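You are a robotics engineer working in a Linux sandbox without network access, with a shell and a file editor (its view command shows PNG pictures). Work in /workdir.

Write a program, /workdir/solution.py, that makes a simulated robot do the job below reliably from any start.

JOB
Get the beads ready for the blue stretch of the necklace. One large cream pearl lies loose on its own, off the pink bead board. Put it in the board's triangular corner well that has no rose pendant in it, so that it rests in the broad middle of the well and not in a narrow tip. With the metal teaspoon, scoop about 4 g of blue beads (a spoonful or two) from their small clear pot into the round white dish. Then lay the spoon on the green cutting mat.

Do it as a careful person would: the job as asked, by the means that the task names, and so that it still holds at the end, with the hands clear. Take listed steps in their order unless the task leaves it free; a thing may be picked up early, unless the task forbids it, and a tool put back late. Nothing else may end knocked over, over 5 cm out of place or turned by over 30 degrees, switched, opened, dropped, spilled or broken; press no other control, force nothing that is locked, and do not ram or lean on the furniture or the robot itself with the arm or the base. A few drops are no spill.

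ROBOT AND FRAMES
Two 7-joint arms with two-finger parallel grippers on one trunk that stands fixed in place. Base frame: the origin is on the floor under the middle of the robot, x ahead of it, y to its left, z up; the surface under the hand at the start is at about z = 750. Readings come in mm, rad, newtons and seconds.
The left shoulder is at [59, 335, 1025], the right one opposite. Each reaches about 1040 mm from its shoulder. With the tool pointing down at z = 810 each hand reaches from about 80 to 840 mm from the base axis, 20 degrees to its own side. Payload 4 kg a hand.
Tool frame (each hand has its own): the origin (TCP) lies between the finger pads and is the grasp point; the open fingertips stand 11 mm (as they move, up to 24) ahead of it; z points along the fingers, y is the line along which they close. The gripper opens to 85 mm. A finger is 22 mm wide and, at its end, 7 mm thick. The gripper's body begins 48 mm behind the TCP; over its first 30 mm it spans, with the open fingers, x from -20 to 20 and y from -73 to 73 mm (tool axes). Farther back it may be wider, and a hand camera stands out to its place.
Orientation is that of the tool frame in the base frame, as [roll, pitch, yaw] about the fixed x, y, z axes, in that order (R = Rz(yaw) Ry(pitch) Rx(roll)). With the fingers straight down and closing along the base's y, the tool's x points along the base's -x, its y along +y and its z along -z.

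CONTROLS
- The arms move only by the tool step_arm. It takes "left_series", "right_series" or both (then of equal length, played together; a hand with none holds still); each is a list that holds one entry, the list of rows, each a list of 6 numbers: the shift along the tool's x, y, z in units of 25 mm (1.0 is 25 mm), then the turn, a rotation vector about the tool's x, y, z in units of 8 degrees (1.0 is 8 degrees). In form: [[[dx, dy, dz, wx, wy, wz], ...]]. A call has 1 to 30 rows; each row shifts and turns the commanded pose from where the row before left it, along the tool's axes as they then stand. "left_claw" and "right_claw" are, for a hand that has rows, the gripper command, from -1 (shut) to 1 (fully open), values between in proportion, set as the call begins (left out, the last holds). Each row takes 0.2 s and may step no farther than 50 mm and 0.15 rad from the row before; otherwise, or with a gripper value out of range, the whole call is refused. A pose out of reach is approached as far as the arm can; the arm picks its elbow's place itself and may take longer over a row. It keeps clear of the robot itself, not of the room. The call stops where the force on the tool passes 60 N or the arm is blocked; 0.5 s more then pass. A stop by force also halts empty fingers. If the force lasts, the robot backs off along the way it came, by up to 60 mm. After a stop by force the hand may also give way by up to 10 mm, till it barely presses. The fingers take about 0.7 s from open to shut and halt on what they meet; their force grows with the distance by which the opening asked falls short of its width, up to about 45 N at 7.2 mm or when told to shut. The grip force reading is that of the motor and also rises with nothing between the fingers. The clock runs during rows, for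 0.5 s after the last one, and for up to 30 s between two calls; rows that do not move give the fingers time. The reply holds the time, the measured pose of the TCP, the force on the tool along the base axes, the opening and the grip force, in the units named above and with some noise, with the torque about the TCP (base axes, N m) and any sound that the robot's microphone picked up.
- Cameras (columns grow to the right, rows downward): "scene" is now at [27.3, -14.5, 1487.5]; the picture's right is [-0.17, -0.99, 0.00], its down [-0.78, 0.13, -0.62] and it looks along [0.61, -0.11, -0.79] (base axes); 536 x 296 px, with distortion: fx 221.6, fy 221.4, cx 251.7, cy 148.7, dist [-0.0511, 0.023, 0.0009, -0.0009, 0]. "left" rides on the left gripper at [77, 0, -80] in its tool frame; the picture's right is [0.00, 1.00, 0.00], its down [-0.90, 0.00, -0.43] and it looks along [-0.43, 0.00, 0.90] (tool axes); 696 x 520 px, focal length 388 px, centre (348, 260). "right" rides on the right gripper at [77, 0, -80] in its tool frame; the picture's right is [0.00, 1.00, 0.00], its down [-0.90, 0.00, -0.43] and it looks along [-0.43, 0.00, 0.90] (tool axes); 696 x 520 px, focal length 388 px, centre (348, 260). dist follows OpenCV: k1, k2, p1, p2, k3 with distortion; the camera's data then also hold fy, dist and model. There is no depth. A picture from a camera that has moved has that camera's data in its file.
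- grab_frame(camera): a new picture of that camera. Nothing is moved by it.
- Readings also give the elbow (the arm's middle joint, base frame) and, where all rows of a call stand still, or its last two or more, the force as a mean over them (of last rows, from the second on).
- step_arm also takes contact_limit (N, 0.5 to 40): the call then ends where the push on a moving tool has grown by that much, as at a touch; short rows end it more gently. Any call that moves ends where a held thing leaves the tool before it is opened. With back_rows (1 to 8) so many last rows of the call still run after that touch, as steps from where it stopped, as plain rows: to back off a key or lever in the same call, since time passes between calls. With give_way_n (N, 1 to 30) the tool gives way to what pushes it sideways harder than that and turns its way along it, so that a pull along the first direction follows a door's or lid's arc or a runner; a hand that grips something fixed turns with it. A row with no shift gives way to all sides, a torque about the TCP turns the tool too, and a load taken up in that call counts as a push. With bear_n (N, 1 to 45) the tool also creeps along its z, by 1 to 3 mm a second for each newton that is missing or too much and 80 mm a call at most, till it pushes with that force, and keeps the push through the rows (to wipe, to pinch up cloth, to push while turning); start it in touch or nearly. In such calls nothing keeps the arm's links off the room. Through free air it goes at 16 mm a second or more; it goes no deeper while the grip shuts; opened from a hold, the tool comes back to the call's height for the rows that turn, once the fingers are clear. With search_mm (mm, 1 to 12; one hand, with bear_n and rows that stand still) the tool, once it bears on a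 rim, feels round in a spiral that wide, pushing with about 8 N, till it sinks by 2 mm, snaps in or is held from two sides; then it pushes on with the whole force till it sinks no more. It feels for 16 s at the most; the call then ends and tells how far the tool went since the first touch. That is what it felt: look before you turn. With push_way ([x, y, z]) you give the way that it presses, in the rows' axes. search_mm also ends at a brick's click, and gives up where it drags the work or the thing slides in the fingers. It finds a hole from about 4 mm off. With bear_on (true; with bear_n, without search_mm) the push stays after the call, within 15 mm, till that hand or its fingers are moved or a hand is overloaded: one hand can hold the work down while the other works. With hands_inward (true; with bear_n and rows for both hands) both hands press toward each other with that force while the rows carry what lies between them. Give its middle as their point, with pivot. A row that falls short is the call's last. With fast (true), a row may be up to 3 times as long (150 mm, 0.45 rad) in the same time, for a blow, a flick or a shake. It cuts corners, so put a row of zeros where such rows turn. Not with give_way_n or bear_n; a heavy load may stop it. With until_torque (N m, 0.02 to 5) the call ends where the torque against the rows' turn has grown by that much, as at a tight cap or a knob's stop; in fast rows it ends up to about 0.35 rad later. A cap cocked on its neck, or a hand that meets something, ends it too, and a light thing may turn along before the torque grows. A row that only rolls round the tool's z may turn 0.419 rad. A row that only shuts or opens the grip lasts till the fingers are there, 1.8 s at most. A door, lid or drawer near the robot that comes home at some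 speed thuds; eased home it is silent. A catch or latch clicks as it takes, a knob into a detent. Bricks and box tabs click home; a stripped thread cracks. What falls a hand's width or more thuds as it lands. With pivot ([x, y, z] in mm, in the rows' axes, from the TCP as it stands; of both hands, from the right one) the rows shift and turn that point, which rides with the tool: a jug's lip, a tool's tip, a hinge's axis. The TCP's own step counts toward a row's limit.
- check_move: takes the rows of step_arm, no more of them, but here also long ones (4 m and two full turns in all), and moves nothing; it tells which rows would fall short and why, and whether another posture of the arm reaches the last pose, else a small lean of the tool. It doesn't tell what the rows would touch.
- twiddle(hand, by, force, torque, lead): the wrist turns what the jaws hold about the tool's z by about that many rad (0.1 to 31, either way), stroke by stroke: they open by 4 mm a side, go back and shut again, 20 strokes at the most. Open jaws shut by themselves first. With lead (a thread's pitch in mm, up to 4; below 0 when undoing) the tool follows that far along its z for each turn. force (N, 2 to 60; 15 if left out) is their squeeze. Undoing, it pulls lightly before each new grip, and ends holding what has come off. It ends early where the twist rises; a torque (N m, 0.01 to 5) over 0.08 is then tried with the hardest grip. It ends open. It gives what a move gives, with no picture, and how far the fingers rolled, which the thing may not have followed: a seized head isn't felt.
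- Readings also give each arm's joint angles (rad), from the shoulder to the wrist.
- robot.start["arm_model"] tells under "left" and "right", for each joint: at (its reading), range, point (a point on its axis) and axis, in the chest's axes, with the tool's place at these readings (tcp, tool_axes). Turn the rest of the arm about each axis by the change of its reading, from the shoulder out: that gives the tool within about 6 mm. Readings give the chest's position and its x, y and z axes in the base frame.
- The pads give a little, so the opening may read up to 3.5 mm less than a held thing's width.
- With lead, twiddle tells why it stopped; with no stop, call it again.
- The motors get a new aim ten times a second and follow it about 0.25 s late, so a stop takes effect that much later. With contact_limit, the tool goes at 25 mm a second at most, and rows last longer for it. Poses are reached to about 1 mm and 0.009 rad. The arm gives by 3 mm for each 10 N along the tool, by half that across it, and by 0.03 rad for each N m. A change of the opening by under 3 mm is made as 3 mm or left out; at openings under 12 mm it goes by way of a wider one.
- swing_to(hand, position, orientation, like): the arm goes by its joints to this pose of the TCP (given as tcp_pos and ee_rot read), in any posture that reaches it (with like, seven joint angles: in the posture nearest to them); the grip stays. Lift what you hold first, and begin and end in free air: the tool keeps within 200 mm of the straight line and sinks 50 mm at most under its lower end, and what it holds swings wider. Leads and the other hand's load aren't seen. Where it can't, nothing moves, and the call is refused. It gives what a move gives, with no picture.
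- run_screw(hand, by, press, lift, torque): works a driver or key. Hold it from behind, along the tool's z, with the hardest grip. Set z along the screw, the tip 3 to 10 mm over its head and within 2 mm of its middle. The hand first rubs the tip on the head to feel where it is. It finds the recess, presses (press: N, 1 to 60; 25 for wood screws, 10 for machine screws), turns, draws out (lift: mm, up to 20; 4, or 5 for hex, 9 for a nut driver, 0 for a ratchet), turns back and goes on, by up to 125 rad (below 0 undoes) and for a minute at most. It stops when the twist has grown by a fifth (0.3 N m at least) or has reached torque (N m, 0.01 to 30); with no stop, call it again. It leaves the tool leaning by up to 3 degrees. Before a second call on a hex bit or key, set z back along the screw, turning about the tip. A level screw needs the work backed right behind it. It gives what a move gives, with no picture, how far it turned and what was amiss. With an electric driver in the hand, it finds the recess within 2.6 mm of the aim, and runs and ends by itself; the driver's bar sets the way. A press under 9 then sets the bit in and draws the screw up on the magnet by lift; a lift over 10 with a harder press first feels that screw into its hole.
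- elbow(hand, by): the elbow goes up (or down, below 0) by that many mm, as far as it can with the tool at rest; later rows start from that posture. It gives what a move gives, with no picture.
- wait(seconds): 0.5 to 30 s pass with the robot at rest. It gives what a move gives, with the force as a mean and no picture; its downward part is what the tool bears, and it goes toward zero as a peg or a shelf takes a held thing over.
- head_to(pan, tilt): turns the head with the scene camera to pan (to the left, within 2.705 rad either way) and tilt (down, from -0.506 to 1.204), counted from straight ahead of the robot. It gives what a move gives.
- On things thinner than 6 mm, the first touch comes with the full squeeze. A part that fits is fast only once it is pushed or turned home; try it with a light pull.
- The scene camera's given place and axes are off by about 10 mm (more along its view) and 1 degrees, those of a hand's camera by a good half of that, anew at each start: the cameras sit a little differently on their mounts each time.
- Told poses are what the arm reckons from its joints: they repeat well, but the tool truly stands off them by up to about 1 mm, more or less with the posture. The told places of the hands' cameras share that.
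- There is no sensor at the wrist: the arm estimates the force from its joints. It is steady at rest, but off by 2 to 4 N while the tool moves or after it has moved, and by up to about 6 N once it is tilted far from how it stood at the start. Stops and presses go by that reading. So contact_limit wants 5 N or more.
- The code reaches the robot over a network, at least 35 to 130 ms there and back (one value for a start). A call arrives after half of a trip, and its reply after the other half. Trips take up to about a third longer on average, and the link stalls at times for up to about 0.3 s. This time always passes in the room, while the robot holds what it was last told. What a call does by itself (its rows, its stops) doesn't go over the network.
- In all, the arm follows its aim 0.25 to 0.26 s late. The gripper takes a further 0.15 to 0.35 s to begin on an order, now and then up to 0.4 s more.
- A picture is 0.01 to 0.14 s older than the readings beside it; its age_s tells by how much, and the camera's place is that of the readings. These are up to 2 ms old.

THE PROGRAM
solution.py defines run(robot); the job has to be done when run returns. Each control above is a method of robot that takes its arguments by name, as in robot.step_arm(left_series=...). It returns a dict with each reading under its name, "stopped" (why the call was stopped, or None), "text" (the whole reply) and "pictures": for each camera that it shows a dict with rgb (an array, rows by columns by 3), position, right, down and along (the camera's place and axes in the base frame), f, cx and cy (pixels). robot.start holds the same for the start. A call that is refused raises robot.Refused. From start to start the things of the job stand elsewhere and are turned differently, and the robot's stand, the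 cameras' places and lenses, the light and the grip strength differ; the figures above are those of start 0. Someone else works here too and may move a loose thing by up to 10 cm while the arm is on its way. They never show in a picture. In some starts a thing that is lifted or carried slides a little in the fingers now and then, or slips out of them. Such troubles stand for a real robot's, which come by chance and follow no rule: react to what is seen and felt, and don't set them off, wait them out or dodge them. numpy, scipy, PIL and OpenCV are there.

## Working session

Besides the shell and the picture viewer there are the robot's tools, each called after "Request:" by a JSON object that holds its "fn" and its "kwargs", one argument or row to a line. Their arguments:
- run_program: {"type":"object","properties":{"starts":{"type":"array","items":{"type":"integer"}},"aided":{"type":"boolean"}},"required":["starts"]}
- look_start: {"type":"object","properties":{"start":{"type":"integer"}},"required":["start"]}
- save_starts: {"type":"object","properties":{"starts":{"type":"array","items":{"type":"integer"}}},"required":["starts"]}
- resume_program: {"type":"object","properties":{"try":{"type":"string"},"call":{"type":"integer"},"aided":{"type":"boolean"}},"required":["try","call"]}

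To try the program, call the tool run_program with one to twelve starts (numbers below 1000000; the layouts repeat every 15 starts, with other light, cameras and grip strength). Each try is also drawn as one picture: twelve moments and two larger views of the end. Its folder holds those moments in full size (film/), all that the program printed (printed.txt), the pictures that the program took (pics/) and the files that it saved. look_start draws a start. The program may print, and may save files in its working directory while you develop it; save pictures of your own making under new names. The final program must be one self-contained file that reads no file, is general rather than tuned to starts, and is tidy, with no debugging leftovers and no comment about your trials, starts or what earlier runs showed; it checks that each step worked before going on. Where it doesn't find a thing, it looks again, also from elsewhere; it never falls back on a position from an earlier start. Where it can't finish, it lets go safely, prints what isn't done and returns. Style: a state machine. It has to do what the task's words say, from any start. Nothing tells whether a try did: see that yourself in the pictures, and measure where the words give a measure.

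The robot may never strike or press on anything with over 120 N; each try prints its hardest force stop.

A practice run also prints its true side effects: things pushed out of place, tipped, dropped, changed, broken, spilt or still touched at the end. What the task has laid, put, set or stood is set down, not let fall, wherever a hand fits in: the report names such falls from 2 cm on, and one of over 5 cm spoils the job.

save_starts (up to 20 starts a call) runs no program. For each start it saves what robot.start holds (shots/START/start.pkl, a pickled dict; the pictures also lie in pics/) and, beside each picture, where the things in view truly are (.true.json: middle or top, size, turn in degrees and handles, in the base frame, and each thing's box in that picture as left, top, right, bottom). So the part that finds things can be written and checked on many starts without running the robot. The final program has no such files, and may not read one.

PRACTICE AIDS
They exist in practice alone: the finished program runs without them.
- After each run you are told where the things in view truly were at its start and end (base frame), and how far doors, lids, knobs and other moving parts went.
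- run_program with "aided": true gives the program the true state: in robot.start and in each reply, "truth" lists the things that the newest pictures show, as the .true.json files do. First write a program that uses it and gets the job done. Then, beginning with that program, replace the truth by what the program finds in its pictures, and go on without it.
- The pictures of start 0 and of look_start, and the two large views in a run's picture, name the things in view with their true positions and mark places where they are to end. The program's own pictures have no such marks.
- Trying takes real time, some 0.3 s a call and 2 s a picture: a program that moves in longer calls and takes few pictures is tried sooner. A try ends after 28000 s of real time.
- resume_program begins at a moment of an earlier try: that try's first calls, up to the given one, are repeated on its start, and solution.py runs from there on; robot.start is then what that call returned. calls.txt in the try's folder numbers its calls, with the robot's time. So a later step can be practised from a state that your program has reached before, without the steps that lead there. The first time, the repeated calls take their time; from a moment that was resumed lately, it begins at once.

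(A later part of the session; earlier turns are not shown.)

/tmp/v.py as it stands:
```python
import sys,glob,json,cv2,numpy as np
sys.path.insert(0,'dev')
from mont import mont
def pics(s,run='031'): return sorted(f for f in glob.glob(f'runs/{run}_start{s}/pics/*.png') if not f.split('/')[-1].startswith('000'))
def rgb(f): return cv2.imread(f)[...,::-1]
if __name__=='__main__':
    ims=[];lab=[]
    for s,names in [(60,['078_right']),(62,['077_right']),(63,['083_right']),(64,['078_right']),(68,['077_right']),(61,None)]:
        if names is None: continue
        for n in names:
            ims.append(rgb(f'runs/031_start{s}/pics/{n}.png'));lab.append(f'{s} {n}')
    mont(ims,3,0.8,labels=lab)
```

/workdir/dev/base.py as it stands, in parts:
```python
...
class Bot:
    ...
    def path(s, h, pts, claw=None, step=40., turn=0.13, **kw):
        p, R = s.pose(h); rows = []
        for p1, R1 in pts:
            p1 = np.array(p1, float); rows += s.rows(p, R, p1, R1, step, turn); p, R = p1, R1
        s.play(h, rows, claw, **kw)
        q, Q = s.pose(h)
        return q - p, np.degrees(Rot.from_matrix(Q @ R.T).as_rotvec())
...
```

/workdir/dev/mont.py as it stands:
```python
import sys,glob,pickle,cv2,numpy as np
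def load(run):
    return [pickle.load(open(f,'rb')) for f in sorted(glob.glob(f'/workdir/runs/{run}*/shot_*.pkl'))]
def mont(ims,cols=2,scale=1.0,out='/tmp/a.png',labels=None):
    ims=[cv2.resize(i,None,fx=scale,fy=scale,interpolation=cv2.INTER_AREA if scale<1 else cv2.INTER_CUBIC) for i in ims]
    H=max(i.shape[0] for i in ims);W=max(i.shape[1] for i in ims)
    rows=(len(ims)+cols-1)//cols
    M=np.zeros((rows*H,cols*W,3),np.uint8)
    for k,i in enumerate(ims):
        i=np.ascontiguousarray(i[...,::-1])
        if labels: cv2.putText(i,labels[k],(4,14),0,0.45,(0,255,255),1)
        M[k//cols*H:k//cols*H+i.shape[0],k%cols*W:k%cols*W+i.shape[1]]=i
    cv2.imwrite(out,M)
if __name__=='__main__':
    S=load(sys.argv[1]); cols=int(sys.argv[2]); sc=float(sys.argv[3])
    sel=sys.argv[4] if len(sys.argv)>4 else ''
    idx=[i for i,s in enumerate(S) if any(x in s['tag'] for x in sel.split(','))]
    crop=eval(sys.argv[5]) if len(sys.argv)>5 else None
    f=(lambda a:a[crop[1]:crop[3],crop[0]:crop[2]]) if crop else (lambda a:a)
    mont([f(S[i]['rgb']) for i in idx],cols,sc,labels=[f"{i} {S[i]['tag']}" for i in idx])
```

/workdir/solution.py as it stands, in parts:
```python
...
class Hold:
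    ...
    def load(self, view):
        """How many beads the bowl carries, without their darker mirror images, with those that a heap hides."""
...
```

Request:
{"fn": "run_program", "kwargs": {
  "starts": [72,74,1075,2076,3077,4078,5079,6080,7081,8082,9083,10084]
}}

```text
start 72: the program ran to its end; ended at 319 s after 193 calls; force stops 0; side effects: none; picture: runs/032_start72/film.png
truly, at the start (base frame, mm): 8 mm cream pearl bead middle [550.0, -210.0, 754.0], turned -90.0 degrees; bead board corner well top [694.0, -142.0, 755.0], turned -90.0 degrees; teaspoon middle [458.0, 217.0, 757.0], turned 172.0 degrees; pot of blue beads middle [545.0, -22.0, 780.0], turned 163.0 degrees; sorting dish middle [517.0, 114.0, 766.0], turned 81.0 degrees; cutting mat middle [818.0, -50.0, 751.0], turned -90.0 degrees; rose pendant middle [680.0, 15.0, 769.0], turned -90.0 degrees; beading line spool middle [771.0, 166.0, 773.0], turned -90.0 degrees; pliers middle [678.0, -488.0, 758.0], turned -20.0 degrees; 4 mm silver ring lid middle [819.0, 123.0, 767.0], turned to -0.0 degrees (shut 0.0, open 105.0); 8 mm purple pearl bead middle [804.0, -349.0, 758.0], turned -43.0 degrees; 4 mm gold ring lid middle [819.0, 91.0, 767.0], turned to -0.0 degrees (shut 0.0, open 105.0); 8 mm purple pearl bead middle [806.0, -357.0, 758.0], turned -139.0 degrees; 5 mm silver ring lid middle [840.0, 124.0, 767.0], turned to -0.0 degrees (shut 0.0, open 105.0)
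truly, at the end (base frame, mm): 8 mm cream pearl bead middle [694.0, -144.0, 759.0], turned -90.0 degrees; bead board corner well top [695.0, -143.0, 755.0], turned -90.0 degrees; teaspoon middle [680.0, 145.0, 760.0], turned -45.0 degrees; pot of blue beads middle [544.0, -22.0, 780.0], turned 161.0 degrees; sorting dish middle [517.0, 114.0, 766.0], turned 81.0 degrees; cutting mat middle [818.0, -50.0, 751.0], turned -90.0 degrees
truly, parts that move: 4 mm silver ring lid turns from 0 (shut) to 105 (open) degrees: -0 at the start, -0 to -0 on the way, -0 at the end; 4 mm gold ring lid turns from 0 (shut) to 105 (open) degrees: -0 at the start, -0 to -0 on the way, -0 at the end; 5 mm silver ring lid turns from 0 (shut) to 105 (open) degrees: -0 at the start, -0 to -0 on the way, -0 at the end; 5 mm gold ring lid turns from 0 (shut) to 105 (open) degrees: -0 at the start, -0 to -0 on the way, -0 at the end; 6 mm silver ring lid turns from 0 (shut) to 105 (open) degrees: -0 at the start, -0 to -0 on the way, -0 at the end; 6 mm gold ring lid turns from 0 (shut) to 105 (open) degrees: -0 at the start, -0 to -0 on the way, -0 at the end; beading line end turns from 0 (shut) to 150 (open) degrees: 0 at the start, 0 to 0 on the way, 0 at the end
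The job is done; the dish holds 16 beads, about 3.7 g.

start 74: the program ran to its end; ended at 271 s after 159 calls; force stops 0; side effects: none; picture: runs/032_start74/film.png
truly, at the start (base frame, mm): 8 mm cream pearl bead middle [550.0, -160.0, 754.0], turned -90.0 degrees; bead board corner well top [694.0, -92.0, 755.0], turned -90.0 degrees; teaspoon middle [447.0, 290.0, 757.0], turned 168.0 degrees; pot of blue beads middle [437.0, -37.0, 780.0], turned 52.0 degrees; sorting dish middle [522.0, 120.0, 766.0], turned -168.0 degrees; cutting mat middle [818.0, 0.0, 751.0], turned -90.0 degrees; gold lobster clasp middle [721.0, -24.0, 766.0], turned -76.0 degrees; rose pendant middle [680.0, 65.0, 769.0], turned -90.0 degrees; 8 mm purple pearl bead middle [800.0, -284.0, 758.0], turned -86.0 degrees; pliers middle [678.0, -438.0, 758.0], turned -20.0 degrees; 8 mm purple pearl bead middle [806.0, -307.0, 758.0], turned -139.0 degrees; 10 mm pink pearl bead middle [837.0, -253.0, 759.0], turned -88.0 degrees; 10 mm pink pearl bead middle [842.0, -238.0, 759.0], turned -43.0 degrees; bead design board middle [816.0, -7.0, 759.0], turned -90.0 degrees; 10 mm pink pearl bead middle [849.0, -230.0, 759.0], turned -167.0 degrees; 10 mm pink pearl bead middle [848.0, -253.0, 759.0], turned 36.0 degrees
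truly, at the end (base frame, mm): bead board corner well top [694.0, -94.0, 755.0], turned -89.0 degrees; teaspoon middle [681.0, 194.0, 760.0], turned -45.0 degrees; pot of blue beads middle [437.0, -35.0, 780.0], turned 61.0 degrees; sorting dish middle [522.0, 120.0, 766.0], turned -168.0 degrees; cutting mat middle [818.0, 0.0, 751.0], turned -90.0 degrees
truly, parts that move: 4 mm silver ring lid turns from 0 (shut) to 105 (open) degrees: -0 at the start, -0 to -0 on the way, -0 at the end; 4 mm gold ring lid turns from 0 (shut) to 105 (open) degrees: -0 at the start, -0 to -0 on the way, -0 at the end; 5 mm silver ring lid turns from 0 (shut) to 105 (open) degrees: -0 at the start, -0 to -0 on the way, -0 at the end; 5 mm gold ring lid turns from 0 (shut) to 105 (open) degrees: -0 at the start, -0 to -0 on the way, -0 at the end; 6 mm silver ring lid turns from 0 (shut) to 105 (open) degrees: -0 at the start, -0 to -0 on the way, -0 at the end; 6 mm gold ring lid turns from 0 (shut) to 105 (open) degrees: -0 at the start, -0 to -0 on the way, -0 at the end; 7 mm silver ring lid turns from 0 (shut) to 105 (open) degrees: -0 at the start, -0 to -0 on the way, -0 at the end
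The job is done; the dish holds 17 beads, about 3.9 g.

start 1075: the program ran to its end; ended at 257 s after 154 calls; force stops 0; side effects: none; picture: runs/032_start1075/film.png
truly, at the start (base frame, mm): 8 mm cream pearl bead middle [600.0, -160.0, 754.0], turned -90.0 degrees; bead board corner well top [744.0, -92.0, 755.0], turned -90.0 degrees; teaspoon middle [429.0, 60.0, 757.0], turned -100.0 degrees; pot of blue beads middle [432.0, -181.0, 780.0], turned 105.0 degrees; sorting dish middle [566.0, 56.0, 766.0], turned -173.0 degrees; cutting mat middle [868.0, 0.0, 751.0], turned -90.0 degrees; rose pendant middle [730.0, 65.0, 769.0], turned -90.0 degrees; beading line spool middle [821.0, 216.0, 773.0], turned -90.0 degrees; 4 mm silver ring lid middle [869.0, 173.0, 767.0], turned to -0.0 degrees (shut 0.0, open 105.0); pliers middle [728.0, -438.0, 758.0], turned -20.0 degrees; 4 mm gold ring lid middle [869.0, 141.0, 767.0], turned to -0.0 degrees (shut 0.0, open 105.0)
truly, at the end (base frame, mm): 8 mm cream pearl bead middle [743.0, -94.0, 759.0], turned -90.0 degrees; bead board corner well top [745.0, -93.0, 755.0], turned -90.0 degrees; teaspoon middle [730.0, 195.0, 760.0], turned -45.0 degrees; pot of blue beads middle [434.0, -182.0, 780.0], turned 105.0 degrees; sorting dish middle [566.0, 56.0, 766.0], turned -173.0 degrees; cutting mat middle [868.0, 0.0, 751.0], turned -90.0 degrees
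truly, parts that move: 4 mm silver ring lid turns from 0 (shut) to 105 (open) degrees: -0 at the start, -0 to -0 on the way, -0 at the end; 4 mm gold ring lid turns from 0 (shut) to 105 (open) degrees: -0 at the start, -0 to -0 on the way, -0 at the end; 5 mm silver ring lid turns from 0 (shut) to 105 (open) degrees: -0 at the start, -0 to -0 on the way, -0 at the end; 5 mm gold ring lid turns from 0 (shut) to 105 (open) degrees: -0 at the start, -0 to -0 on the way, -0 at the end; 6 mm silver ring lid turns from 0 (shut) to 105 (open) degrees: -0 at the start, -0 to -0 on the way, -0 at the end; 6 mm gold ring lid turns from 0 (shut) to 105 (open) degrees: -0 at the start, -0 to -0 on the way, -0 at the end; 7 mm silver ring lid turns from 0 (shut) to 105 (open) degrees: -0 at the start, -0 to -0 on the way, -0 at the end; beading line end turns from 0 (shut) to 150 (open) degrees: 0 at the start, 0 to 0 on the way, 0 at the end
The job is done; the dish holds 17 beads, about 3.9 g.

start 2076: the program ran to its end; ended at 243 s after 151 calls; force stops 0; side effects: none; picture: runs/032_start2076/film.png
truly, at the start (base frame, mm): 8 mm cream pearl bead middle [550.0, -210.0, 754.0], turned -90.0 degrees; bead board corner well top [694.0, -142.0, 755.0], turned -90.0 degrees; teaspoon middle [490.0, 416.0, 757.0], turned -94.0 degrees; pot of blue beads middle [354.0, -178.0, 780.0], turned -50.0 degrees; sorting dish middle [439.0, 195.0, 766.0], turned 10.0 degrees; cutting mat middle [818.0, -50.0, 751.0], turned -90.0 degrees; rose pendant middle [680.0, 16.0, 769.0], turned -90.0 degrees; beading line spool middle [771.0, 166.0, 773.0], turned -90.0 degrees; 4 mm silver ring lid middle [819.0, 123.0, 767.0], turned to -0.0 degrees (shut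 0.0, open 105.0); 4 mm gold ring lid middle [819.0, 91.0, 767.0], turned to -0.0 degrees (shut 0.0, open 105.0); 5 mm silver ring lid middle [839.0, 124.0, 767.0], turned to -0.0 degrees (shut 0.0, open 105.0); gold lobster clasp middle [721.0, -74.0, 766.0], turned -76.0 degrees; 5 mm gold ring lid middle [840.0, 90.0, 767.0], turned to -0.0 degrees (shut 0.0, open 105.0); bangle stand middle [849.0, 268.0, 808.0], turned -90.0 degrees; 6 mm silver ring lid middle [859.0, 124.0, 767.0], turned to -0.0 degrees (shut 0.0, open 105.0); microfibre cloth middle [708.0, 483.0, 753.0], its own corners [[603.0, 581.0, 754.0], [607.0, 384.0, 753.0], [806.0, 388.0, 753.0], [801.0, 585.0, 754.0]], 100% lying open
truly, at the end (base frame, mm): 8 mm cream pearl bead middle [692.0, -143.0, 759.0], turned -90.0 degrees; bead board corner well top [694.0, -143.0, 755.0], turned -90.0 degrees; teaspoon middle [681.0, 144.0, 760.0], turned -45.0 degrees; pot of blue beads middle [357.0, -177.0, 780.0], turned -42.0 degrees; sorting dish middle [439.0, 195.0, 766.0], turned 10.0 degrees; cutting mat middle [818.0, -50.0, 751.0], turned -90.0 degrees
truly, parts that move: 4 mm silver ring lid turns from 0 (shut) to 105 (open) degrees: -0 at the start, -0 to -0 on the way, -0 at the end; 4 mm gold ring lid turns from 0 (shut) to 105 (open) degrees: -0 at the start, -0 to -0 on the way, -0 at the end; 5 mm silver ring lid turns from 0 (shut) to 105 (open) degrees: -0 at the start, -0 to -0 on the way, -0 at the end; 5 mm gold ring lid turns from 0 (shut) to 105 (open) degrees: -0 at the start, -0 to -0 on the way, -0 at the end; 6 mm silver ring lid turns from 0 (shut) to 105 (open) degrees: -0 at the start, -0 to -0 on the way, -0 at the end; 6 mm gold ring lid turns from 0 (shut)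 to 105 (open) degrees: -0 at the start, -0 to -0 on the way, -0 at the end; 7 mm silver ring lid turns from 0 (shut) to 105 (open) degrees: -0 at the start, -0 to -0 on the way, -0 at the end
The job is done; the dish holds 18 beads, about 4.1 g.

start 3077: the program ran to its end; ended at 220 s after 139 calls; force stops 0; side effects: none; picture: runs/032_start3077/film.png
truly, at the start (base frame, mm): 8 mm cream pearl bead middle [500.0, -160.0, 754.0], turned -90.0 degrees; bead board corner well top [644.0, -92.0, 755.0], turned -90.0 degrees; teaspoon middle [481.0, 440.0, 757.0], turned 57.0 degrees; pot of blue beads middle [470.0, 74.0, 780.0], turned 87.0 degrees; sorting dish middle [345.0, 124.0, 766.0], turned -16.0 degrees; cutting mat middle [768.0, 0.0, 751.0], turned -90.0 degrees; rose pendant middle [630.0, 65.0, 769.0], turned -90.0 degrees; gold eye pin middle [716.0, -6.0, 756.0], turned -90.0 degrees; beading line spool middle [721.0, 216.0, 773.0], turned -90.0 degrees
truly, at the end (base frame, mm): bead board corner well top [644.0, -93.0, 755.0], turned -90.0 degrees; teaspoon middle [645.0, 225.0, 760.0], turned 45.0 degrees; pot of blue beads middle [469.0, 73.0, 780.0], turned 91.0 degrees; sorting dish middle [345.0, 124.0, 766.0], turned -16.0 degrees; cutting mat middle [768.0, 0.0, 751.0], turned -90.0 degrees; gift box lid middle [600.0, 820.0, 758.0], turned -94.0 degrees; gift box middle [640.0, 700.0, 764.0], turned -84.0 degrees; kitchen scale tare button middle [609.0, -846.0, 769.0], slid to -0.0 (shut 0.0, open 2.0)
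truly, parts that move: 4 mm silver ring lid turns from 0 (shut) to 105 (open) degrees: -0 at the start, -0 to -0 on the way, -0 at the end; 4 mm gold ring lid turns from 0 (shut) to 105 (open) degrees: -0 at the start, -0 to -0 on the way, -0 at the end; 5 mm silver ring lid turns from 0 (shut) to 105 (open) degrees: -0 at the start, -0 to -0 on the way, -0 at the end; 5 mm gold ring lid turns from 0 (shut) to 105 (open) degrees: -0 at the start, -0 to -0 on the way, -0 at the end; 6 mm silver ring lid turns from 0 (shut) to 105 (open) degrees: -0 at the start, -0 to -0 on the way, -0 at the end; 6 mm gold ring lid turns from 0 (shut) to 105 (open) degrees: -0 at the start, -0 to -0 on the way, -0 at the end; beading line end turns from 0 (shut) to 150 (open) degrees: 0 at the start, 0 to 0 on the way, 0 at the end; kitchen scale tare button slides from 0 (shut) to 2 (open) mm: -0 at the start, -0 to -0 on the way, -0 at the end
The job is done; the dish holds 19 beads, about 4.4 g.

start 4078: the program ran to its end; ended at 310 s after 182 calls; force stops 0; side effects: none; picture: runs/032_start4078/film.png
truly, at the start (base frame, mm): 8 mm cream pearl bead middle [550.0, -210.0, 754.0], turned -90.0 degrees; bead board corner well top [694.0, -142.0, 755.0], turned -90.0 degrees; teaspoon middle [491.0, 348.0, 757.0], turned -10.0 degrees; pot of blue beads middle [534.0, -27.0, 780.0], turned -6.0 degrees; sorting dish middle [490.0, 90.0, 766.0], turned -90.0 degrees; cutting mat middle [818.0, -50.0, 751.0], turned -90.0 degrees; gold lobster clasp middle [721.0, -74.0, 766.0], turned -76.0 degrees; rose pendant middle [680.0, 15.0, 769.0], turned -90.0 degrees; gold eye pin middle [763.0, -62.0, 756.0], turned 84.0 degrees; gold eye pin middle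 [766.0, -57.0, 756.0], turned -90.0 degrees; gold head pin middle [772.0, -54.0, 756.0], turned -86.0 degrees; gold head pin middle [776.0, -58.0, 756.0], turned -91.0 degrees; beading line spool middle [771.0, 166.0, 773.0], turned -90.0 degrees; bead design board middle [816.0, -57.0, 759.0], turned -90.0 degrees; 8 mm purple pearl bead middle [800.0, -334.0, 758.0], turned -86.0 degrees; 8 mm purple pearl bead middle [804.0, -349.0, 758.0], turned -43.0 degrees
truly, at the end (base frame, mm): bead board corner well top [695.0, -143.0, 755.0], turned -89.0 degrees; teaspoon middle [665.0, 160.0, 760.0], turned 60.0 degrees; pot of blue beads middle [533.0, -32.0, 780.0], turned -5.0 degrees; sorting dish middle [490.0, 90.0, 766.0], turned -90.0 degrees; cutting mat middle [818.0, -50.0, 751.0], turned -90.0 degrees
truly, parts that move: 4 mm silver ring lid turns from 0 (shut) to 105 (open) degrees: -0 at the start, -0 to -0 on the way, -0 at the end; 4 mm gold ring lid turns from 0 (shut) to 105 (open) degrees: -0 at the start, -0 to -0 on the way, -0 at the end; 5 mm silver ring lid turns from 0 (shut) to 105 (open) degrees: -0 at the start, -0 to -0 on the way, -0 at the end; 5 mm gold ring lid turns from 0 (shut) to 105 (open) degrees: -0 at the start, -0 to -0 on the way, -0 at the end; 6 mm silver ring lid turns from 0 (shut) to 105 (open) degrees: -0 at the start, -0 to -0 on the way, -0 at the end; 6 mm gold ring lid turns from 0 (shut) to 105 (open) degrees: -0 at the start, -0 to -0 on the way, -0 at the end; 7 mm silver ring lid turns from 0 (shut) to 105 (open) degrees: -0 at the start, -0 to -0 on the way, -0 at the end; beading line end turns from 0 (shut) to 150 (open) degrees: 0 at the start, 0 to 0 on the way, 0 at the end
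take_spoon: the spoon is not where it was seen
The job is done; the dish holds 17 beads, about 3.9 g.

start 5079: the program ran to its end; ended at 180 s after 115 calls; force stops 0; side effects: none; picture: runs/032_start5079/film.png
truly, at the start (base frame, mm): 8 mm cream pearl bead middle [500.0, -260.0, 754.0], turned -90.0 degrees; bead board corner well top [644.0, -192.0, 755.0], turned -90.0 degrees; teaspoon middle [328.0, 354.0, 757.0], turned -144.0 degrees; pot of blue beads middle [342.0, -87.0, 780.0], turned 19.0 degrees; sorting dish middle [394.0, 48.0, 766.0], turned -169.0 degrees; cutting mat middle [768.0, -100.0, 751.0], turned -90.0 degrees; beading line spool middle [721.0, 116.0, 773.0], turned -90.0 degrees; rose pendant middle [630.0, -35.0, 769.0], turned -90.0 degrees; gold lobster clasp middle [634.0, -175.0, 757.0], turned -134.0 degrees; 4 mm silver ring lid middle [769.0, 73.0, 767.0], turned to -0.0 degrees (shut 0.0, open 105.0); 4 mm gold ring lid middle [769.0, 41.0, 767.0], turned to -0.0 degrees (shut 0.0, open 105.0); 5 mm silver ring lid middle [790.0, 74.0, 767.0], turned to -0.0 degrees (shut 0.0, open 105.0); bangle stand middle [799.0, 218.0, 808.0], turned -90.0 degrees; 5 mm gold ring lid middle [790.0, 40.0, 767.0], turned to -0.0 degrees (shut 0.0, open 105.0); gold lobster clasp middle [671.0, -124.0, 766.0], turned -76.0 degrees; 6 mm silver ring lid middle [809.0, 74.0, 767.0], turned to -0.0 degrees (shut 0.0, open 105.0)
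truly, at the end (base frame, mm): 8 mm cream pearl bead middle [642.0, -194.0, 759.0], turned -91.0 degrees; bead board corner well top [644.0, -193.0, 755.0], turned -89.0 degrees; teaspoon middle [631.0, 94.0, 760.0], turned -45.0 degrees; pot of blue beads middle [342.0, -87.0, 780.0], turned 19.0 degrees; sorting dish middle [394.0, 48.0, 766.0], turned -169.0 degrees; cutting mat middle [768.0, -100.0, 751.0], turned -90.0 degrees; gift box lid middle [600.0, 720.0, 758.0], turned -94.0 degrees; pliers middle [628.0, -538.0, 758.0], turned -20.0 degrees
truly, parts that move: 4 mm silver ring lid turns from 0 (shut) to 105 (open) degrees: -0 at the start, -0 to -0 on the way, -0 at the end; 4 mm gold ring lid turns from 0 (shut) to 105 (open) degrees: -0 at the start, -0 to -0 on the way, -0 at the end; 5 mm silver ring lid turns from 0 (shut) to 105 (open) degrees: -0 at the start, -0 to -0 on the way, -0 at the end; 5 mm gold ring lid turns from 0 (shut) to 105 (open) degrees: -0 at the start, -0 to -0 on the way, -0 at the end; 6 mm silver ring lid turns from 0 (shut) to 105 (open) degrees: -0 at the start, -0 to -0 on the way, -0 at the end; 6 mm gold ring lid turns from 0 (shut) to 105 (open) degrees: -0 at the start, -0 to -0 on the way, -0 at the end; 7 mm silver ring lid turns from 0 (shut) to 105 (open) degrees: -0 at the start, -0 to -0 on the way, -0 at the end
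The job is done; the dish holds 16 beads, about 3.7 g.

start 6080: the program ran to its end; ended at 181 s after 115 calls; force stops 0; side effects: none; picture: runs/032_start6080/film.png
truly, at the start (base frame, mm): 8 mm cream pearl bead middle [550.0, -210.0, 754.0], turned -90.0 degrees; bead board corner well top [694.0, -142.0, 755.0], turned -90.0 degrees; teaspoon middle [406.0, 266.0, 757.0], turned -143.0 degrees; pot of blue beads middle [392.0, -174.0, 780.0], turned -34.0 degrees; sorting dish middle [398.0, -21.0, 766.0], turned -89.0 degrees; cutting mat middle [818.0, -50.0, 751.0], turned -90.0 degrees; rose pendant middle [680.0, 15.0, 769.0], turned -90.0 degrees; pliers middle [678.0, -488.0, 758.0], turned -20.0 degrees; beading line spool middle [771.0, 166.0, 773.0], turned -90.0 degrees; 8 mm purple pearl bead middle [806.0, -357.0, 758.0], turned -139.0 degrees
truly, at the end (base frame, mm): 8 mm cream pearl bead middle [693.0, -143.0, 759.0], turned -90.0 degrees; bead board corner well top [694.0, -143.0, 755.0], turned -90.0 degrees; teaspoon middle [679.0, 141.0, 760.0], turned -45.0 degrees; pot of blue beads middle [392.0, -177.0, 780.0], turned -29.0 degrees; sorting dish middle [398.0, -21.0, 766.0], turned -89.0 degrees; cutting mat middle [818.0, -50.0, 751.0], turned -90.0 degrees
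truly, parts that move: 4 mm silver ring lid turns from 0 (shut) to 105 (open) degrees: -0 at the start, -0 to -0 on the way, -0 at the end; 4 mm gold ring lid turns from 0 (shut) to 105 (open) degrees: -0 at the start, -0 to -0 on the way, -0 at the end; 5 mm silver ring lid turns from 0 (shut) to 105 (open) degrees: -0 at the start, -0 to -0 on the way, -0 at the end; 5 mm gold ring lid turns from 0 (shut) to 105 (open) degrees: -0 at the start, -0 to -0 on the way, -0 at the end; 6 mm silver ring lid turns from 0 (shut) to 105 (open) degrees: -0 at the start, -0 to -0 on the way, -0 at the end; 6 mm gold ring lid turns from 0 (shut) to 105 (open) degrees: -0 at the start, -0 to -0 on the way, -0 at the end; 7 mm silver ring lid turns from 0 (shut) to 105 (open) degrees: -0 at the start, -0 to -0 on the way, -0 at the end
The job is done; the dish holds 17 beads, about 3.9 g.

start 7081: the program ran to its end; ended at 208 s after 119 calls; force stops 0; side effects: none; picture: runs/032_start7081/film.png
truly, at the start (base frame, mm): 8 mm cream pearl bead middle [600.0, -160.0, 754.0], turned -90.0 degrees; bead board corner well top [744.0, -92.0, 755.0], turned -90.0 degrees; teaspoon middle [519.0, 431.0, 757.0], turned 120.0 degrees; pot of blue beads middle [423.0, 91.0, 780.0], turned -178.0 degrees; sorting dish middle [564.0, 126.0, 766.0], turned -16.0 degrees; cutting mat middle [868.0, 0.0, 751.0], turned -90.0 degrees; cream pearl bead middle [744.0, 8.0, 766.0], turned -69.0 degrees; blue pearl bead middle [745.0, 13.0, 766.0], turned -120.0 degrees; cream pearl bead middle [747.0, 19.0, 766.0], turned -74.0 degrees; microfibre cloth middle [758.0, 533.0, 753.0], its own corners [[653.0, 631.0, 754.0], [658.0, 434.0, 753.0], [856.0, 438.0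, 753.0], [852.0, 635.0, 754.0]], 100% lying open; cream pearl bead middle [749.0, 24.0, 766.0], turned -77.0 degrees; blue pearl bead middle [751.0, 30.0, 766.0], turned -75.0 degrees; cream pearl bead middle [753.0, 35.0, 766.0], turned -32.0 degrees; rose pendant middle [730.0, 65.0, 769.0], turned -90.0 degrees; beading line spool middle [821.0, 216.0, 773.0], turned -90.0 degrees; cream pearl bead middle [756.0, 40.0, 766.0], turned -89.0 degrees
truly, at the end (base frame, mm): bead board corner well top [744.0, -92.0, 755.0], turned -90.0 degrees; teaspoon middle [729.0, 194.0, 760.0], turned -45.0 degrees; pot of blue beads middle [423.0, 92.0, 780.0], turned -179.0 degrees; sorting dish middle [564.0, 126.0, 766.0], turned -16.0 degrees; cutting mat middle [868.0, 0.0, 751.0], turned -90.0 degrees
truly, parts that move: 4 mm silver ring lid turns from 0 (shut) to 105 (open) degrees: -0 at the start, -0 to -0 on the way, -0 at the end; 4 mm gold ring lid turns from 0 (shut) to 105 (open) degrees: -0 at the start, -0 to -0 on the way, -0 at the end; 5 mm silver ring lid turns from 0 (shut) to 105 (open) degrees: -0 at the start, -0 to -0 on the way, -0 at the end; 5 mm gold ring lid turns from 0 (shut) to 105 (open) degrees: -0 at the start, -0 to -0 on the way, -0 at the end; 6 mm silver ring lid turns from 0 (shut) to 105 (open) degrees: -0 at the start, -0 to -0 on the way, -0 at the end; 6 mm gold ring lid turns from 0 (shut) to 105 (open) degrees: -0 at the start, -0 to -0 on the way, -0 at the end; 7 mm silver ring lid turns from 0 (shut) to 105 (open) degrees: -0 at the start, -0 to -0 on the way, -0 at the end; beading line end turns from 0 (shut) to 150 (open) degrees: 0 at the start, 0 to 0 on the way, 0 at the end
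The job is done; the dish holds 18 beads, about 4.1 g.

start 8082: the program ran to its end; ended at 309 s after 190 calls; force stops 0; side effects: none; picture: runs/032_start8082/film.png
truly, at the start (base frame, mm): 8 mm cream pearl bead middle [550.0, -210.0, 754.0], turned -90.0 degrees; bead board corner well top [694.0, -142.0, 755.0], turned -90.0 degrees; teaspoon middle [458.0, 217.0, 757.0], turned 172.0 degrees; pot of blue beads middle [545.0, -22.0, 780.0], turned 163.0 degrees; sorting dish middle [517.0, 114.0, 766.0], turned 81.0 degrees; cutting mat middle [818.0, -50.0, 751.0], turned -90.0 degrees; rose pendant middle [680.0, 15.0, 769.0], turned -90.0 degrees; beading line spool middle [771.0, 166.0, 773.0], turned -90.0 degrees; 4 mm silver ring lid middle [819.0, 123.0, 767.0], turned to -0.0 degrees (shut 0.0, open 105.0); gold eye pin middle [766.0, -57.0, 756.0], turned -90.0 degrees; 4 mm gold ring lid middle [819.0, 91.0, 767.0], turned to -0.0 degrees (shut 0.0, open 105.0); 5 mm silver ring lid middle [840.0, 124.0, 767.0], turned to -0.0 degrees (shut 0.0, open 105.0); 8 mm purple pearl bead middle [800.0, -334.0, 758.0], turned -86.0 degrees; 5 mm gold ring lid middle [840.0, 90.0, 767.0], turned to -0.0 degrees (shut 0.0, open 105.0); pliers middle [678.0, -488.0, 758.0], turned -20.0 degrees; 8 mm purple pearl bead middle [804.0, -349.0, 758.0], turned -43.0 degrees
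truly, at the end (base frame, mm): 8 mm cream pearl bead middle [694.0, -144.0, 759.0], turned -90.0 degrees; bead board corner well top [695.0, -143.0, 755.0], turned -89.0 degrees; teaspoon middle [682.0, 145.0, 760.0], turned -45.0 degrees; pot of blue beads middle [545.0, -22.0, 780.0], turned 163.0 degrees; sorting dish middle [442.0, 110.0, 766.0], turned 81.0 degrees; cutting mat middle [818.0, -50.0, 751.0], turned -90.0 degrees
truly, parts that move: 4 mm silver ring lid turns from 0 (shut) to 105 (open) degrees: -0 at the start, -0 to -0 on the way, -0 at the end; 4 mm gold ring lid turns from 0 (shut) to 105 (open) degrees: -0 at the start, -0 to -0 on the way, -0 at the end; 5 mm silver ring lid turns from 0 (shut) to 105 (open) degrees: -0 at the start, -0 to -0 on the way, -0 at the end; 5 mm gold ring lid turns from 0 (shut) to 105 (open) degrees: -0 at the start, -0 to -0 on the way, -0 at the end; 6 mm silver ring lid turns from 0 (shut) to 105 (open) degrees: -0 at the start, -0 to -0 on the way, -0 at the end; 6 mm gold ring lid turns from 0 (shut) to 105 (open) degrees: -0 at the start, -0 to -0 on the way, -0 at the end; beading line end turns from 0 (shut) to 150 (open) degrees: 0 at the start, 0 to 0 on the way, 0 at the end
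The job is done; the dish holds 17 beads, about 3.9 g.

start 9083: the program ran to its end; ended at 266 s after 161 calls; force stops 0; side effects: none; picture: runs/032_start9083/film.png
truly, at the start (base frame, mm): 8 mm cream pearl bead middle [500.0, -260.0, 754.0], turned -90.0 degrees; bead board corner well top [644.0, -192.0, 755.0], turned -90.0 degrees; teaspoon middle [436.0, 312.0, 757.0], turned 2.0 degrees; pot of blue beads middle [444.0, -18.0, 780.0], turned -110.0 degrees; sorting dish middle [328.0, 134.0, 766.0], turned 172.0 degrees; cutting mat middle [768.0, -100.0, 751.0], turned -90.0 degrees; cream pearl bead middle [644.0, -98.0, 766.0], turned -162.0 degrees; gold lobster clasp middle [671.0, -124.0, 766.0], turned -76.0 degrees; cream pearl bead middle [672.0, -86.0, 766.0], turned -89.0 degrees; rose pendant middle [630.0, -35.0, 769.0], turned -90.0 degrees; gold eye pin middle [713.0, -112.0, 756.0], turned 84.0 degrees; gold eye pin middle [716.0, -106.0, 756.0], turned -90.0 degrees; gold head pin middle [726.0, -108.0, 756.0], turned -91.0 degrees; 8 mm pink pearl bead middle [747.0, -335.0, 758.0], turned -122.0 degrees; bead design board middle [766.0, -107.0, 759.0], turned -90.0 degrees; 8 mm purple pearl bead middle [750.0, -384.0, 758.0], turned -86.0 degrees
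truly, at the end (base frame, mm): bead board corner well top [644.0, -193.0, 755.0], turned -90.0 degrees; teaspoon middle [632.0, 113.0, 760.0], turned 45.0 degrees; pot of blue beads middle [442.0, -16.0, 780.0], turned -111.0 degrees; sorting dish middle [328.0, 134.0, 766.0], turned 172.0 degrees; cutting mat middle [768.0, -100.0, 751.0], turned -90.0 degrees; gift box lid middle [600.0, 720.0, 758.0], turned -94.0 degrees; pliers middle [628.0, -538.0, 758.0], turned -20.0 degrees
truly, parts that move: 4 mm silver ring lid turns from 0 (shut) to 105 (open) degrees: -0 at the start, -0 to -0 on the way, -0 at the end; 4 mm gold ring lid turns from 0 (shut) to 105 (open) degrees: -0 at the start, -0 to -0 on the way, -0 at the end; 5 mm silver ring lid turns from 0 (shut) to 105 (open) degrees: -0 at the start, -0 to -0 on the way, -0 at the end; 5 mm gold ring lid turns from 0 (shut) to 105 (open) degrees: -0 at the start, -0 to -0 on the way, -0 at the end; 6 mm silver ring lid turns from 0 (shut) to 105 (open) degrees: -0 at the start, -0 to -0 on the way, -0 at the end; 6 mm gold ring lid turns from 0 (shut) to 105 (open) degrees: -0 at the start, -0 to -0 on the way, -0 at the end; bead organiser lid turns from 0 (shut) to 110 (open) degrees: -0 at the start, -0 to -0 on the way, -0 at the end; beading line end turns from 0 (shut) to 150 (open) degrees: 0 at the start, 0 to 0 on the way, 0 at the end
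The job is done; the dish holds 18 beads, about 4.1 g.

start 10084: the program ran to its end; ended at 451 s after 256 calls; force stops 0; side effects: none; picture: runs/032_start10084/film.png
truly, at the start (base frame, mm): 8 mm cream pearl bead middle [600.0, -210.0, 754.0], turned -90.0 degrees; bead board corner well top [744.0, -142.0, 755.0], turned -90.0 degrees; teaspoon middle [497.0, 356.0, 757.0], turned -52.0 degrees; pot of blue beads middle [531.0, -141.0, 780.0], turned -44.0 degrees; sorting dish middle [418.0, 71.0, 766.0], turned 177.0 degrees; cutting mat middle [868.0, -50.0, 751.0], turned -90.0 degrees; rose pendant middle [730.0, 15.0, 769.0], turned -90.0 degrees; gold eye pin middle [816.0, -57.0, 756.0], turned -90.0 degrees
truly, at the end (base frame, mm): bead board corner well top [742.0, -141.0, 755.0], turned -90.0 degrees; teaspoon middle [731.0, 176.0, 760.0], turned 45.0 degrees; pot of blue beads middle [531.0, -139.0, 780.0], turned -45.0 degrees; sorting dish middle [418.0, 71.0, 766.0], turned 177.0 degrees; cutting mat middle [868.0, -50.0, 751.0], turned -90.0 degrees
truly, parts that move: 4 mm silver ring lid turns from 0 (shut) to 105 (open) degrees: -0 at the start, -0 to -0 on the way, -0 at the end; 4 mm gold ring lid turns from 0 (shut) to 105 (open) degrees: -0 at the start, -0 to -0 on the way, -0 at the end; 5 mm silver ring lid turns from 0 (shut) to 105 (open) degrees: -0 at the start, -0 to -0 on the way, -0 at the end; 5 mm gold ring lid turns from 0 (shut) to 105 (open) degrees: -0 at the start, -0 to -0 on the way, -0 at the end; 6 mm silver ring lid turns from 0 (shut) to 105 (open) degrees: -0 at the start, -0 to -0 on the way, -0 at the end; 6 mm gold ring lid turns from 0 (shut) to 105 (open)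 degrees: -0 at the start, -0 to -0 on the way, -0 at the end; 7 mm silver ring lid turns from 0 (shut) to 105 (open) degrees: -0 at the start, -0 to -0 on the way, -0 at the end; beading line end turns from 0 (shut) to 150 (open) degrees: 0 at the start, 0 to 0 on the way, 0 at the end
aim_at_pot: stopped in row 5 (right hand): the held thing left the tool; the commanded pose is now the measured one
take_spoon: stopped in row 4 (right hand): the held thing left the tool; the commanded pose is now the measured one
The job is done; the dish holds 17 beads, about 3.9 g.
```

```bash
cd /workdir; cat > /tmp/v4.py <<'E'
import sys,json
sys.path.insert(0,'/tmp')
from v import *
W={72:(694,-143),74:(694,-94),1075:(745,-93),2076:(694,-143),3077:(644,-93),4078:(695,-143),5079:(644,-193),6080:(694,-143),7081:(744,-92),8082:(695,-143),9083:(644,-193),10084:(742,-141)}
def cam(f):
    j=json.load(open(f[:-4]+'.json')); return j
def proj(j,p):
    d=np.array(p,float)-j['position']
    z=d@j['along']
    return np.array([j['cx']+j['f']*(d@j['right'])/z, j['cy']+j['f']*(d@j['down'])/z]),z
ims=[];lab=[]
for s,w in W.items():
    P=pics(s,'032')
    best=None
    for f in P:
        j=cam(f)
        px,z=proj(j,(*w,757))
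        if z>0 and z<330 and 90<px[0]<606 and 70<px[1]<340: best=(f,px,z)
    f,px,z=best
    a=rgb(f); x,y=px.astype(int)
    ims.append(a[y-70:y+70,x-90:x+90]);lab.append(f"{s} {f.split('/')[-1]}")
mont(ims,4,2.2,labels=lab)
E
python3 /tmp/v4.py; grep -n -i "gram\|BEAD_" solution.py
```

```text
560:PEARL_RADIUS, BEAD_RADIUS = 4.0, 3.6
750:    radius = BEAD_RADIUS * scale
975:BEAD_GRAMS = 0.23
1090:              f"The job is done; the dish holds {self.beads} beads, about {self.beads * BEAD_GRAMS:.1f} g.")
```

View /tmp/a.png

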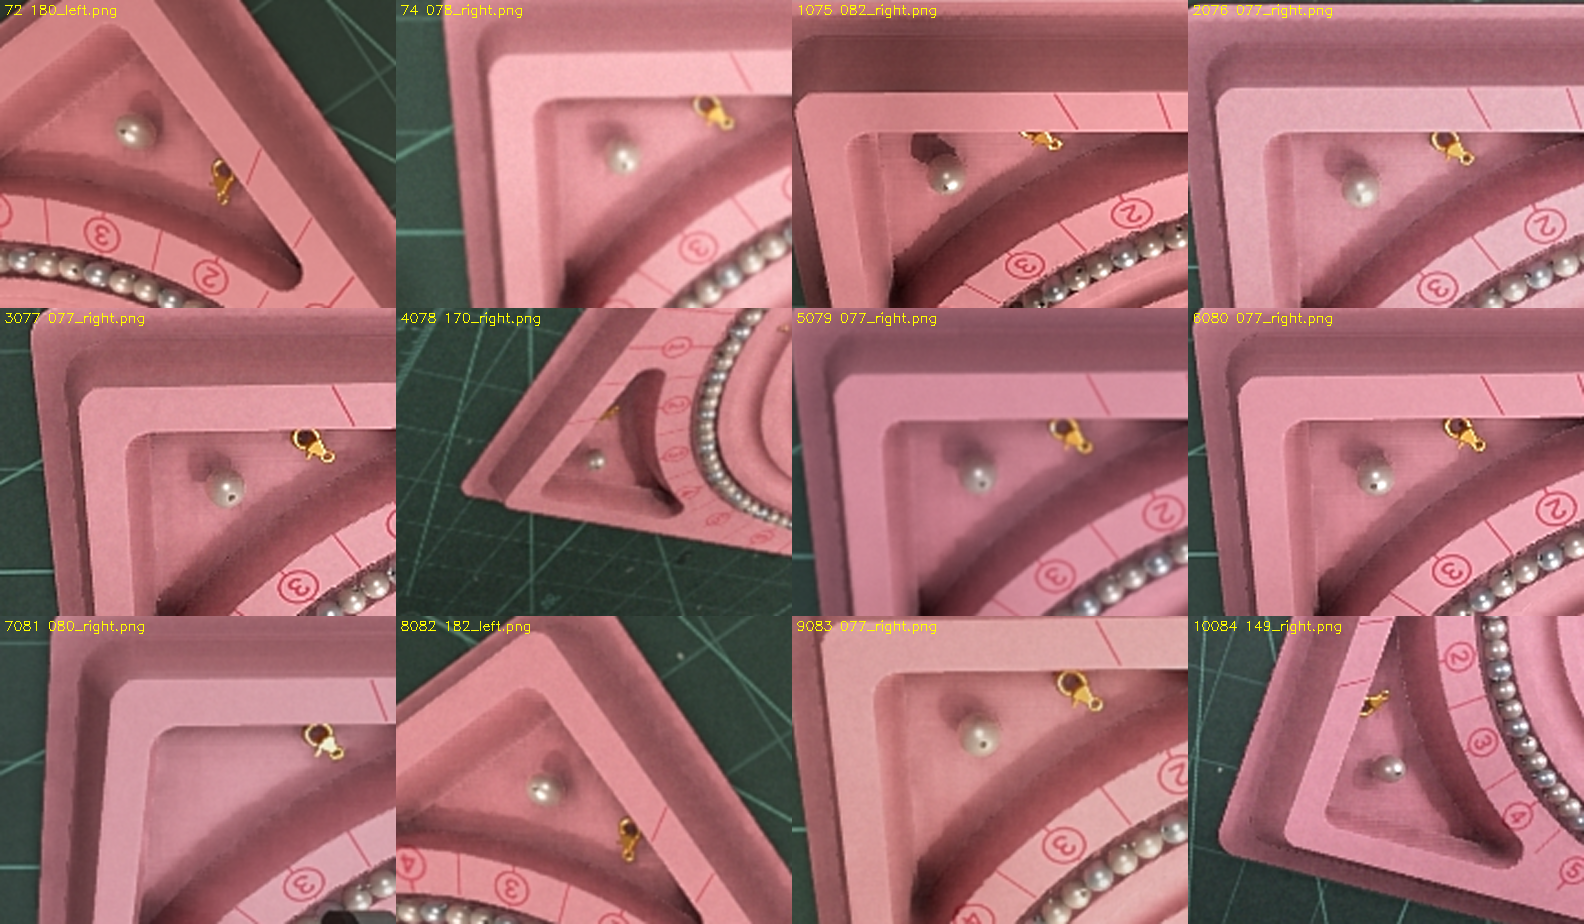

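```bash
cd /workdir; cat runs/032_start7081/calls.txt | sed -n 50,90p | tr '\n' ';'; cat > /tmp/v5.py <<'E'
import sys,json
sys.path.insert(0,'/tmp')
from v import *
P=pics(7081,'032')
print([f.split('/')[-1] for f in P])
P=P[12:24]
mont([rgb(f) for f in P],4,0.6,labels=[f.split('/')[-1] for f in P])
E
python3 /tmp/v5.py
```

```text
50 88.3 s step_arm;51 88.4 s grab_frame;52 90.2 s step_arm;53 90.3 s grab_frame;54 91.5 s step_arm;55 93.6 s step_arm;56 94.5 s step_arm;57 96.7 s step_arm;58 98.1 s step_arm;59 100.4 s step_arm;60 101.4 s step_arm;61 103.6 s step_arm;62 105.5 s step_arm;63 107.3 s step_arm;64 107.4 s check_move;65 111.6 s step_arm;66 111.6 s grab_frame;67 112.6 s check_move;68 117.8 s step_arm;69 119.0 s step_arm;70 120.2 s step_arm;71 133.2 s swing_to;72 133.2 s check_move;73 135.0 s step_arm;74 135.0 s grab_frame;75 137.1 s step_arm;76 137.2 s grab_frame;77 138.4 s step_arm;78 141.1 s step_arm;79 142.4 s step_arm;80 144.6 s step_arm;81 145.6 s step_arm;82 148.2 s step_arm;83 149.2 s step_arm;84 151.5 s step_arm;85 153.5 s step_arm;86 153.5 s grab_frame;87 154.2 s check_move;88 157.1 s step_arm;89 157.2 s grab_frame;90 159.2 s step_arm;['005_left.png', '009_right.png', '015_left.png', '018_left.png', '022_left.png', '025_left.png', '029_left.png', '036_right.png', '039_right.png', '043_right.png', '046_right.png', '050_right.png', '054_right.png', '057_right.png', '062_right.png', '064_right.png', '080_right.png', '090_left.png', '092_left.png', '104_left.png', '108_left.png', '110_left.png', '115_left.png', '118_left.png', '122_left.png', '125_left.png', '128_left.png', '131_left.png', '139_left.png']
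```

View /tmp/a.png

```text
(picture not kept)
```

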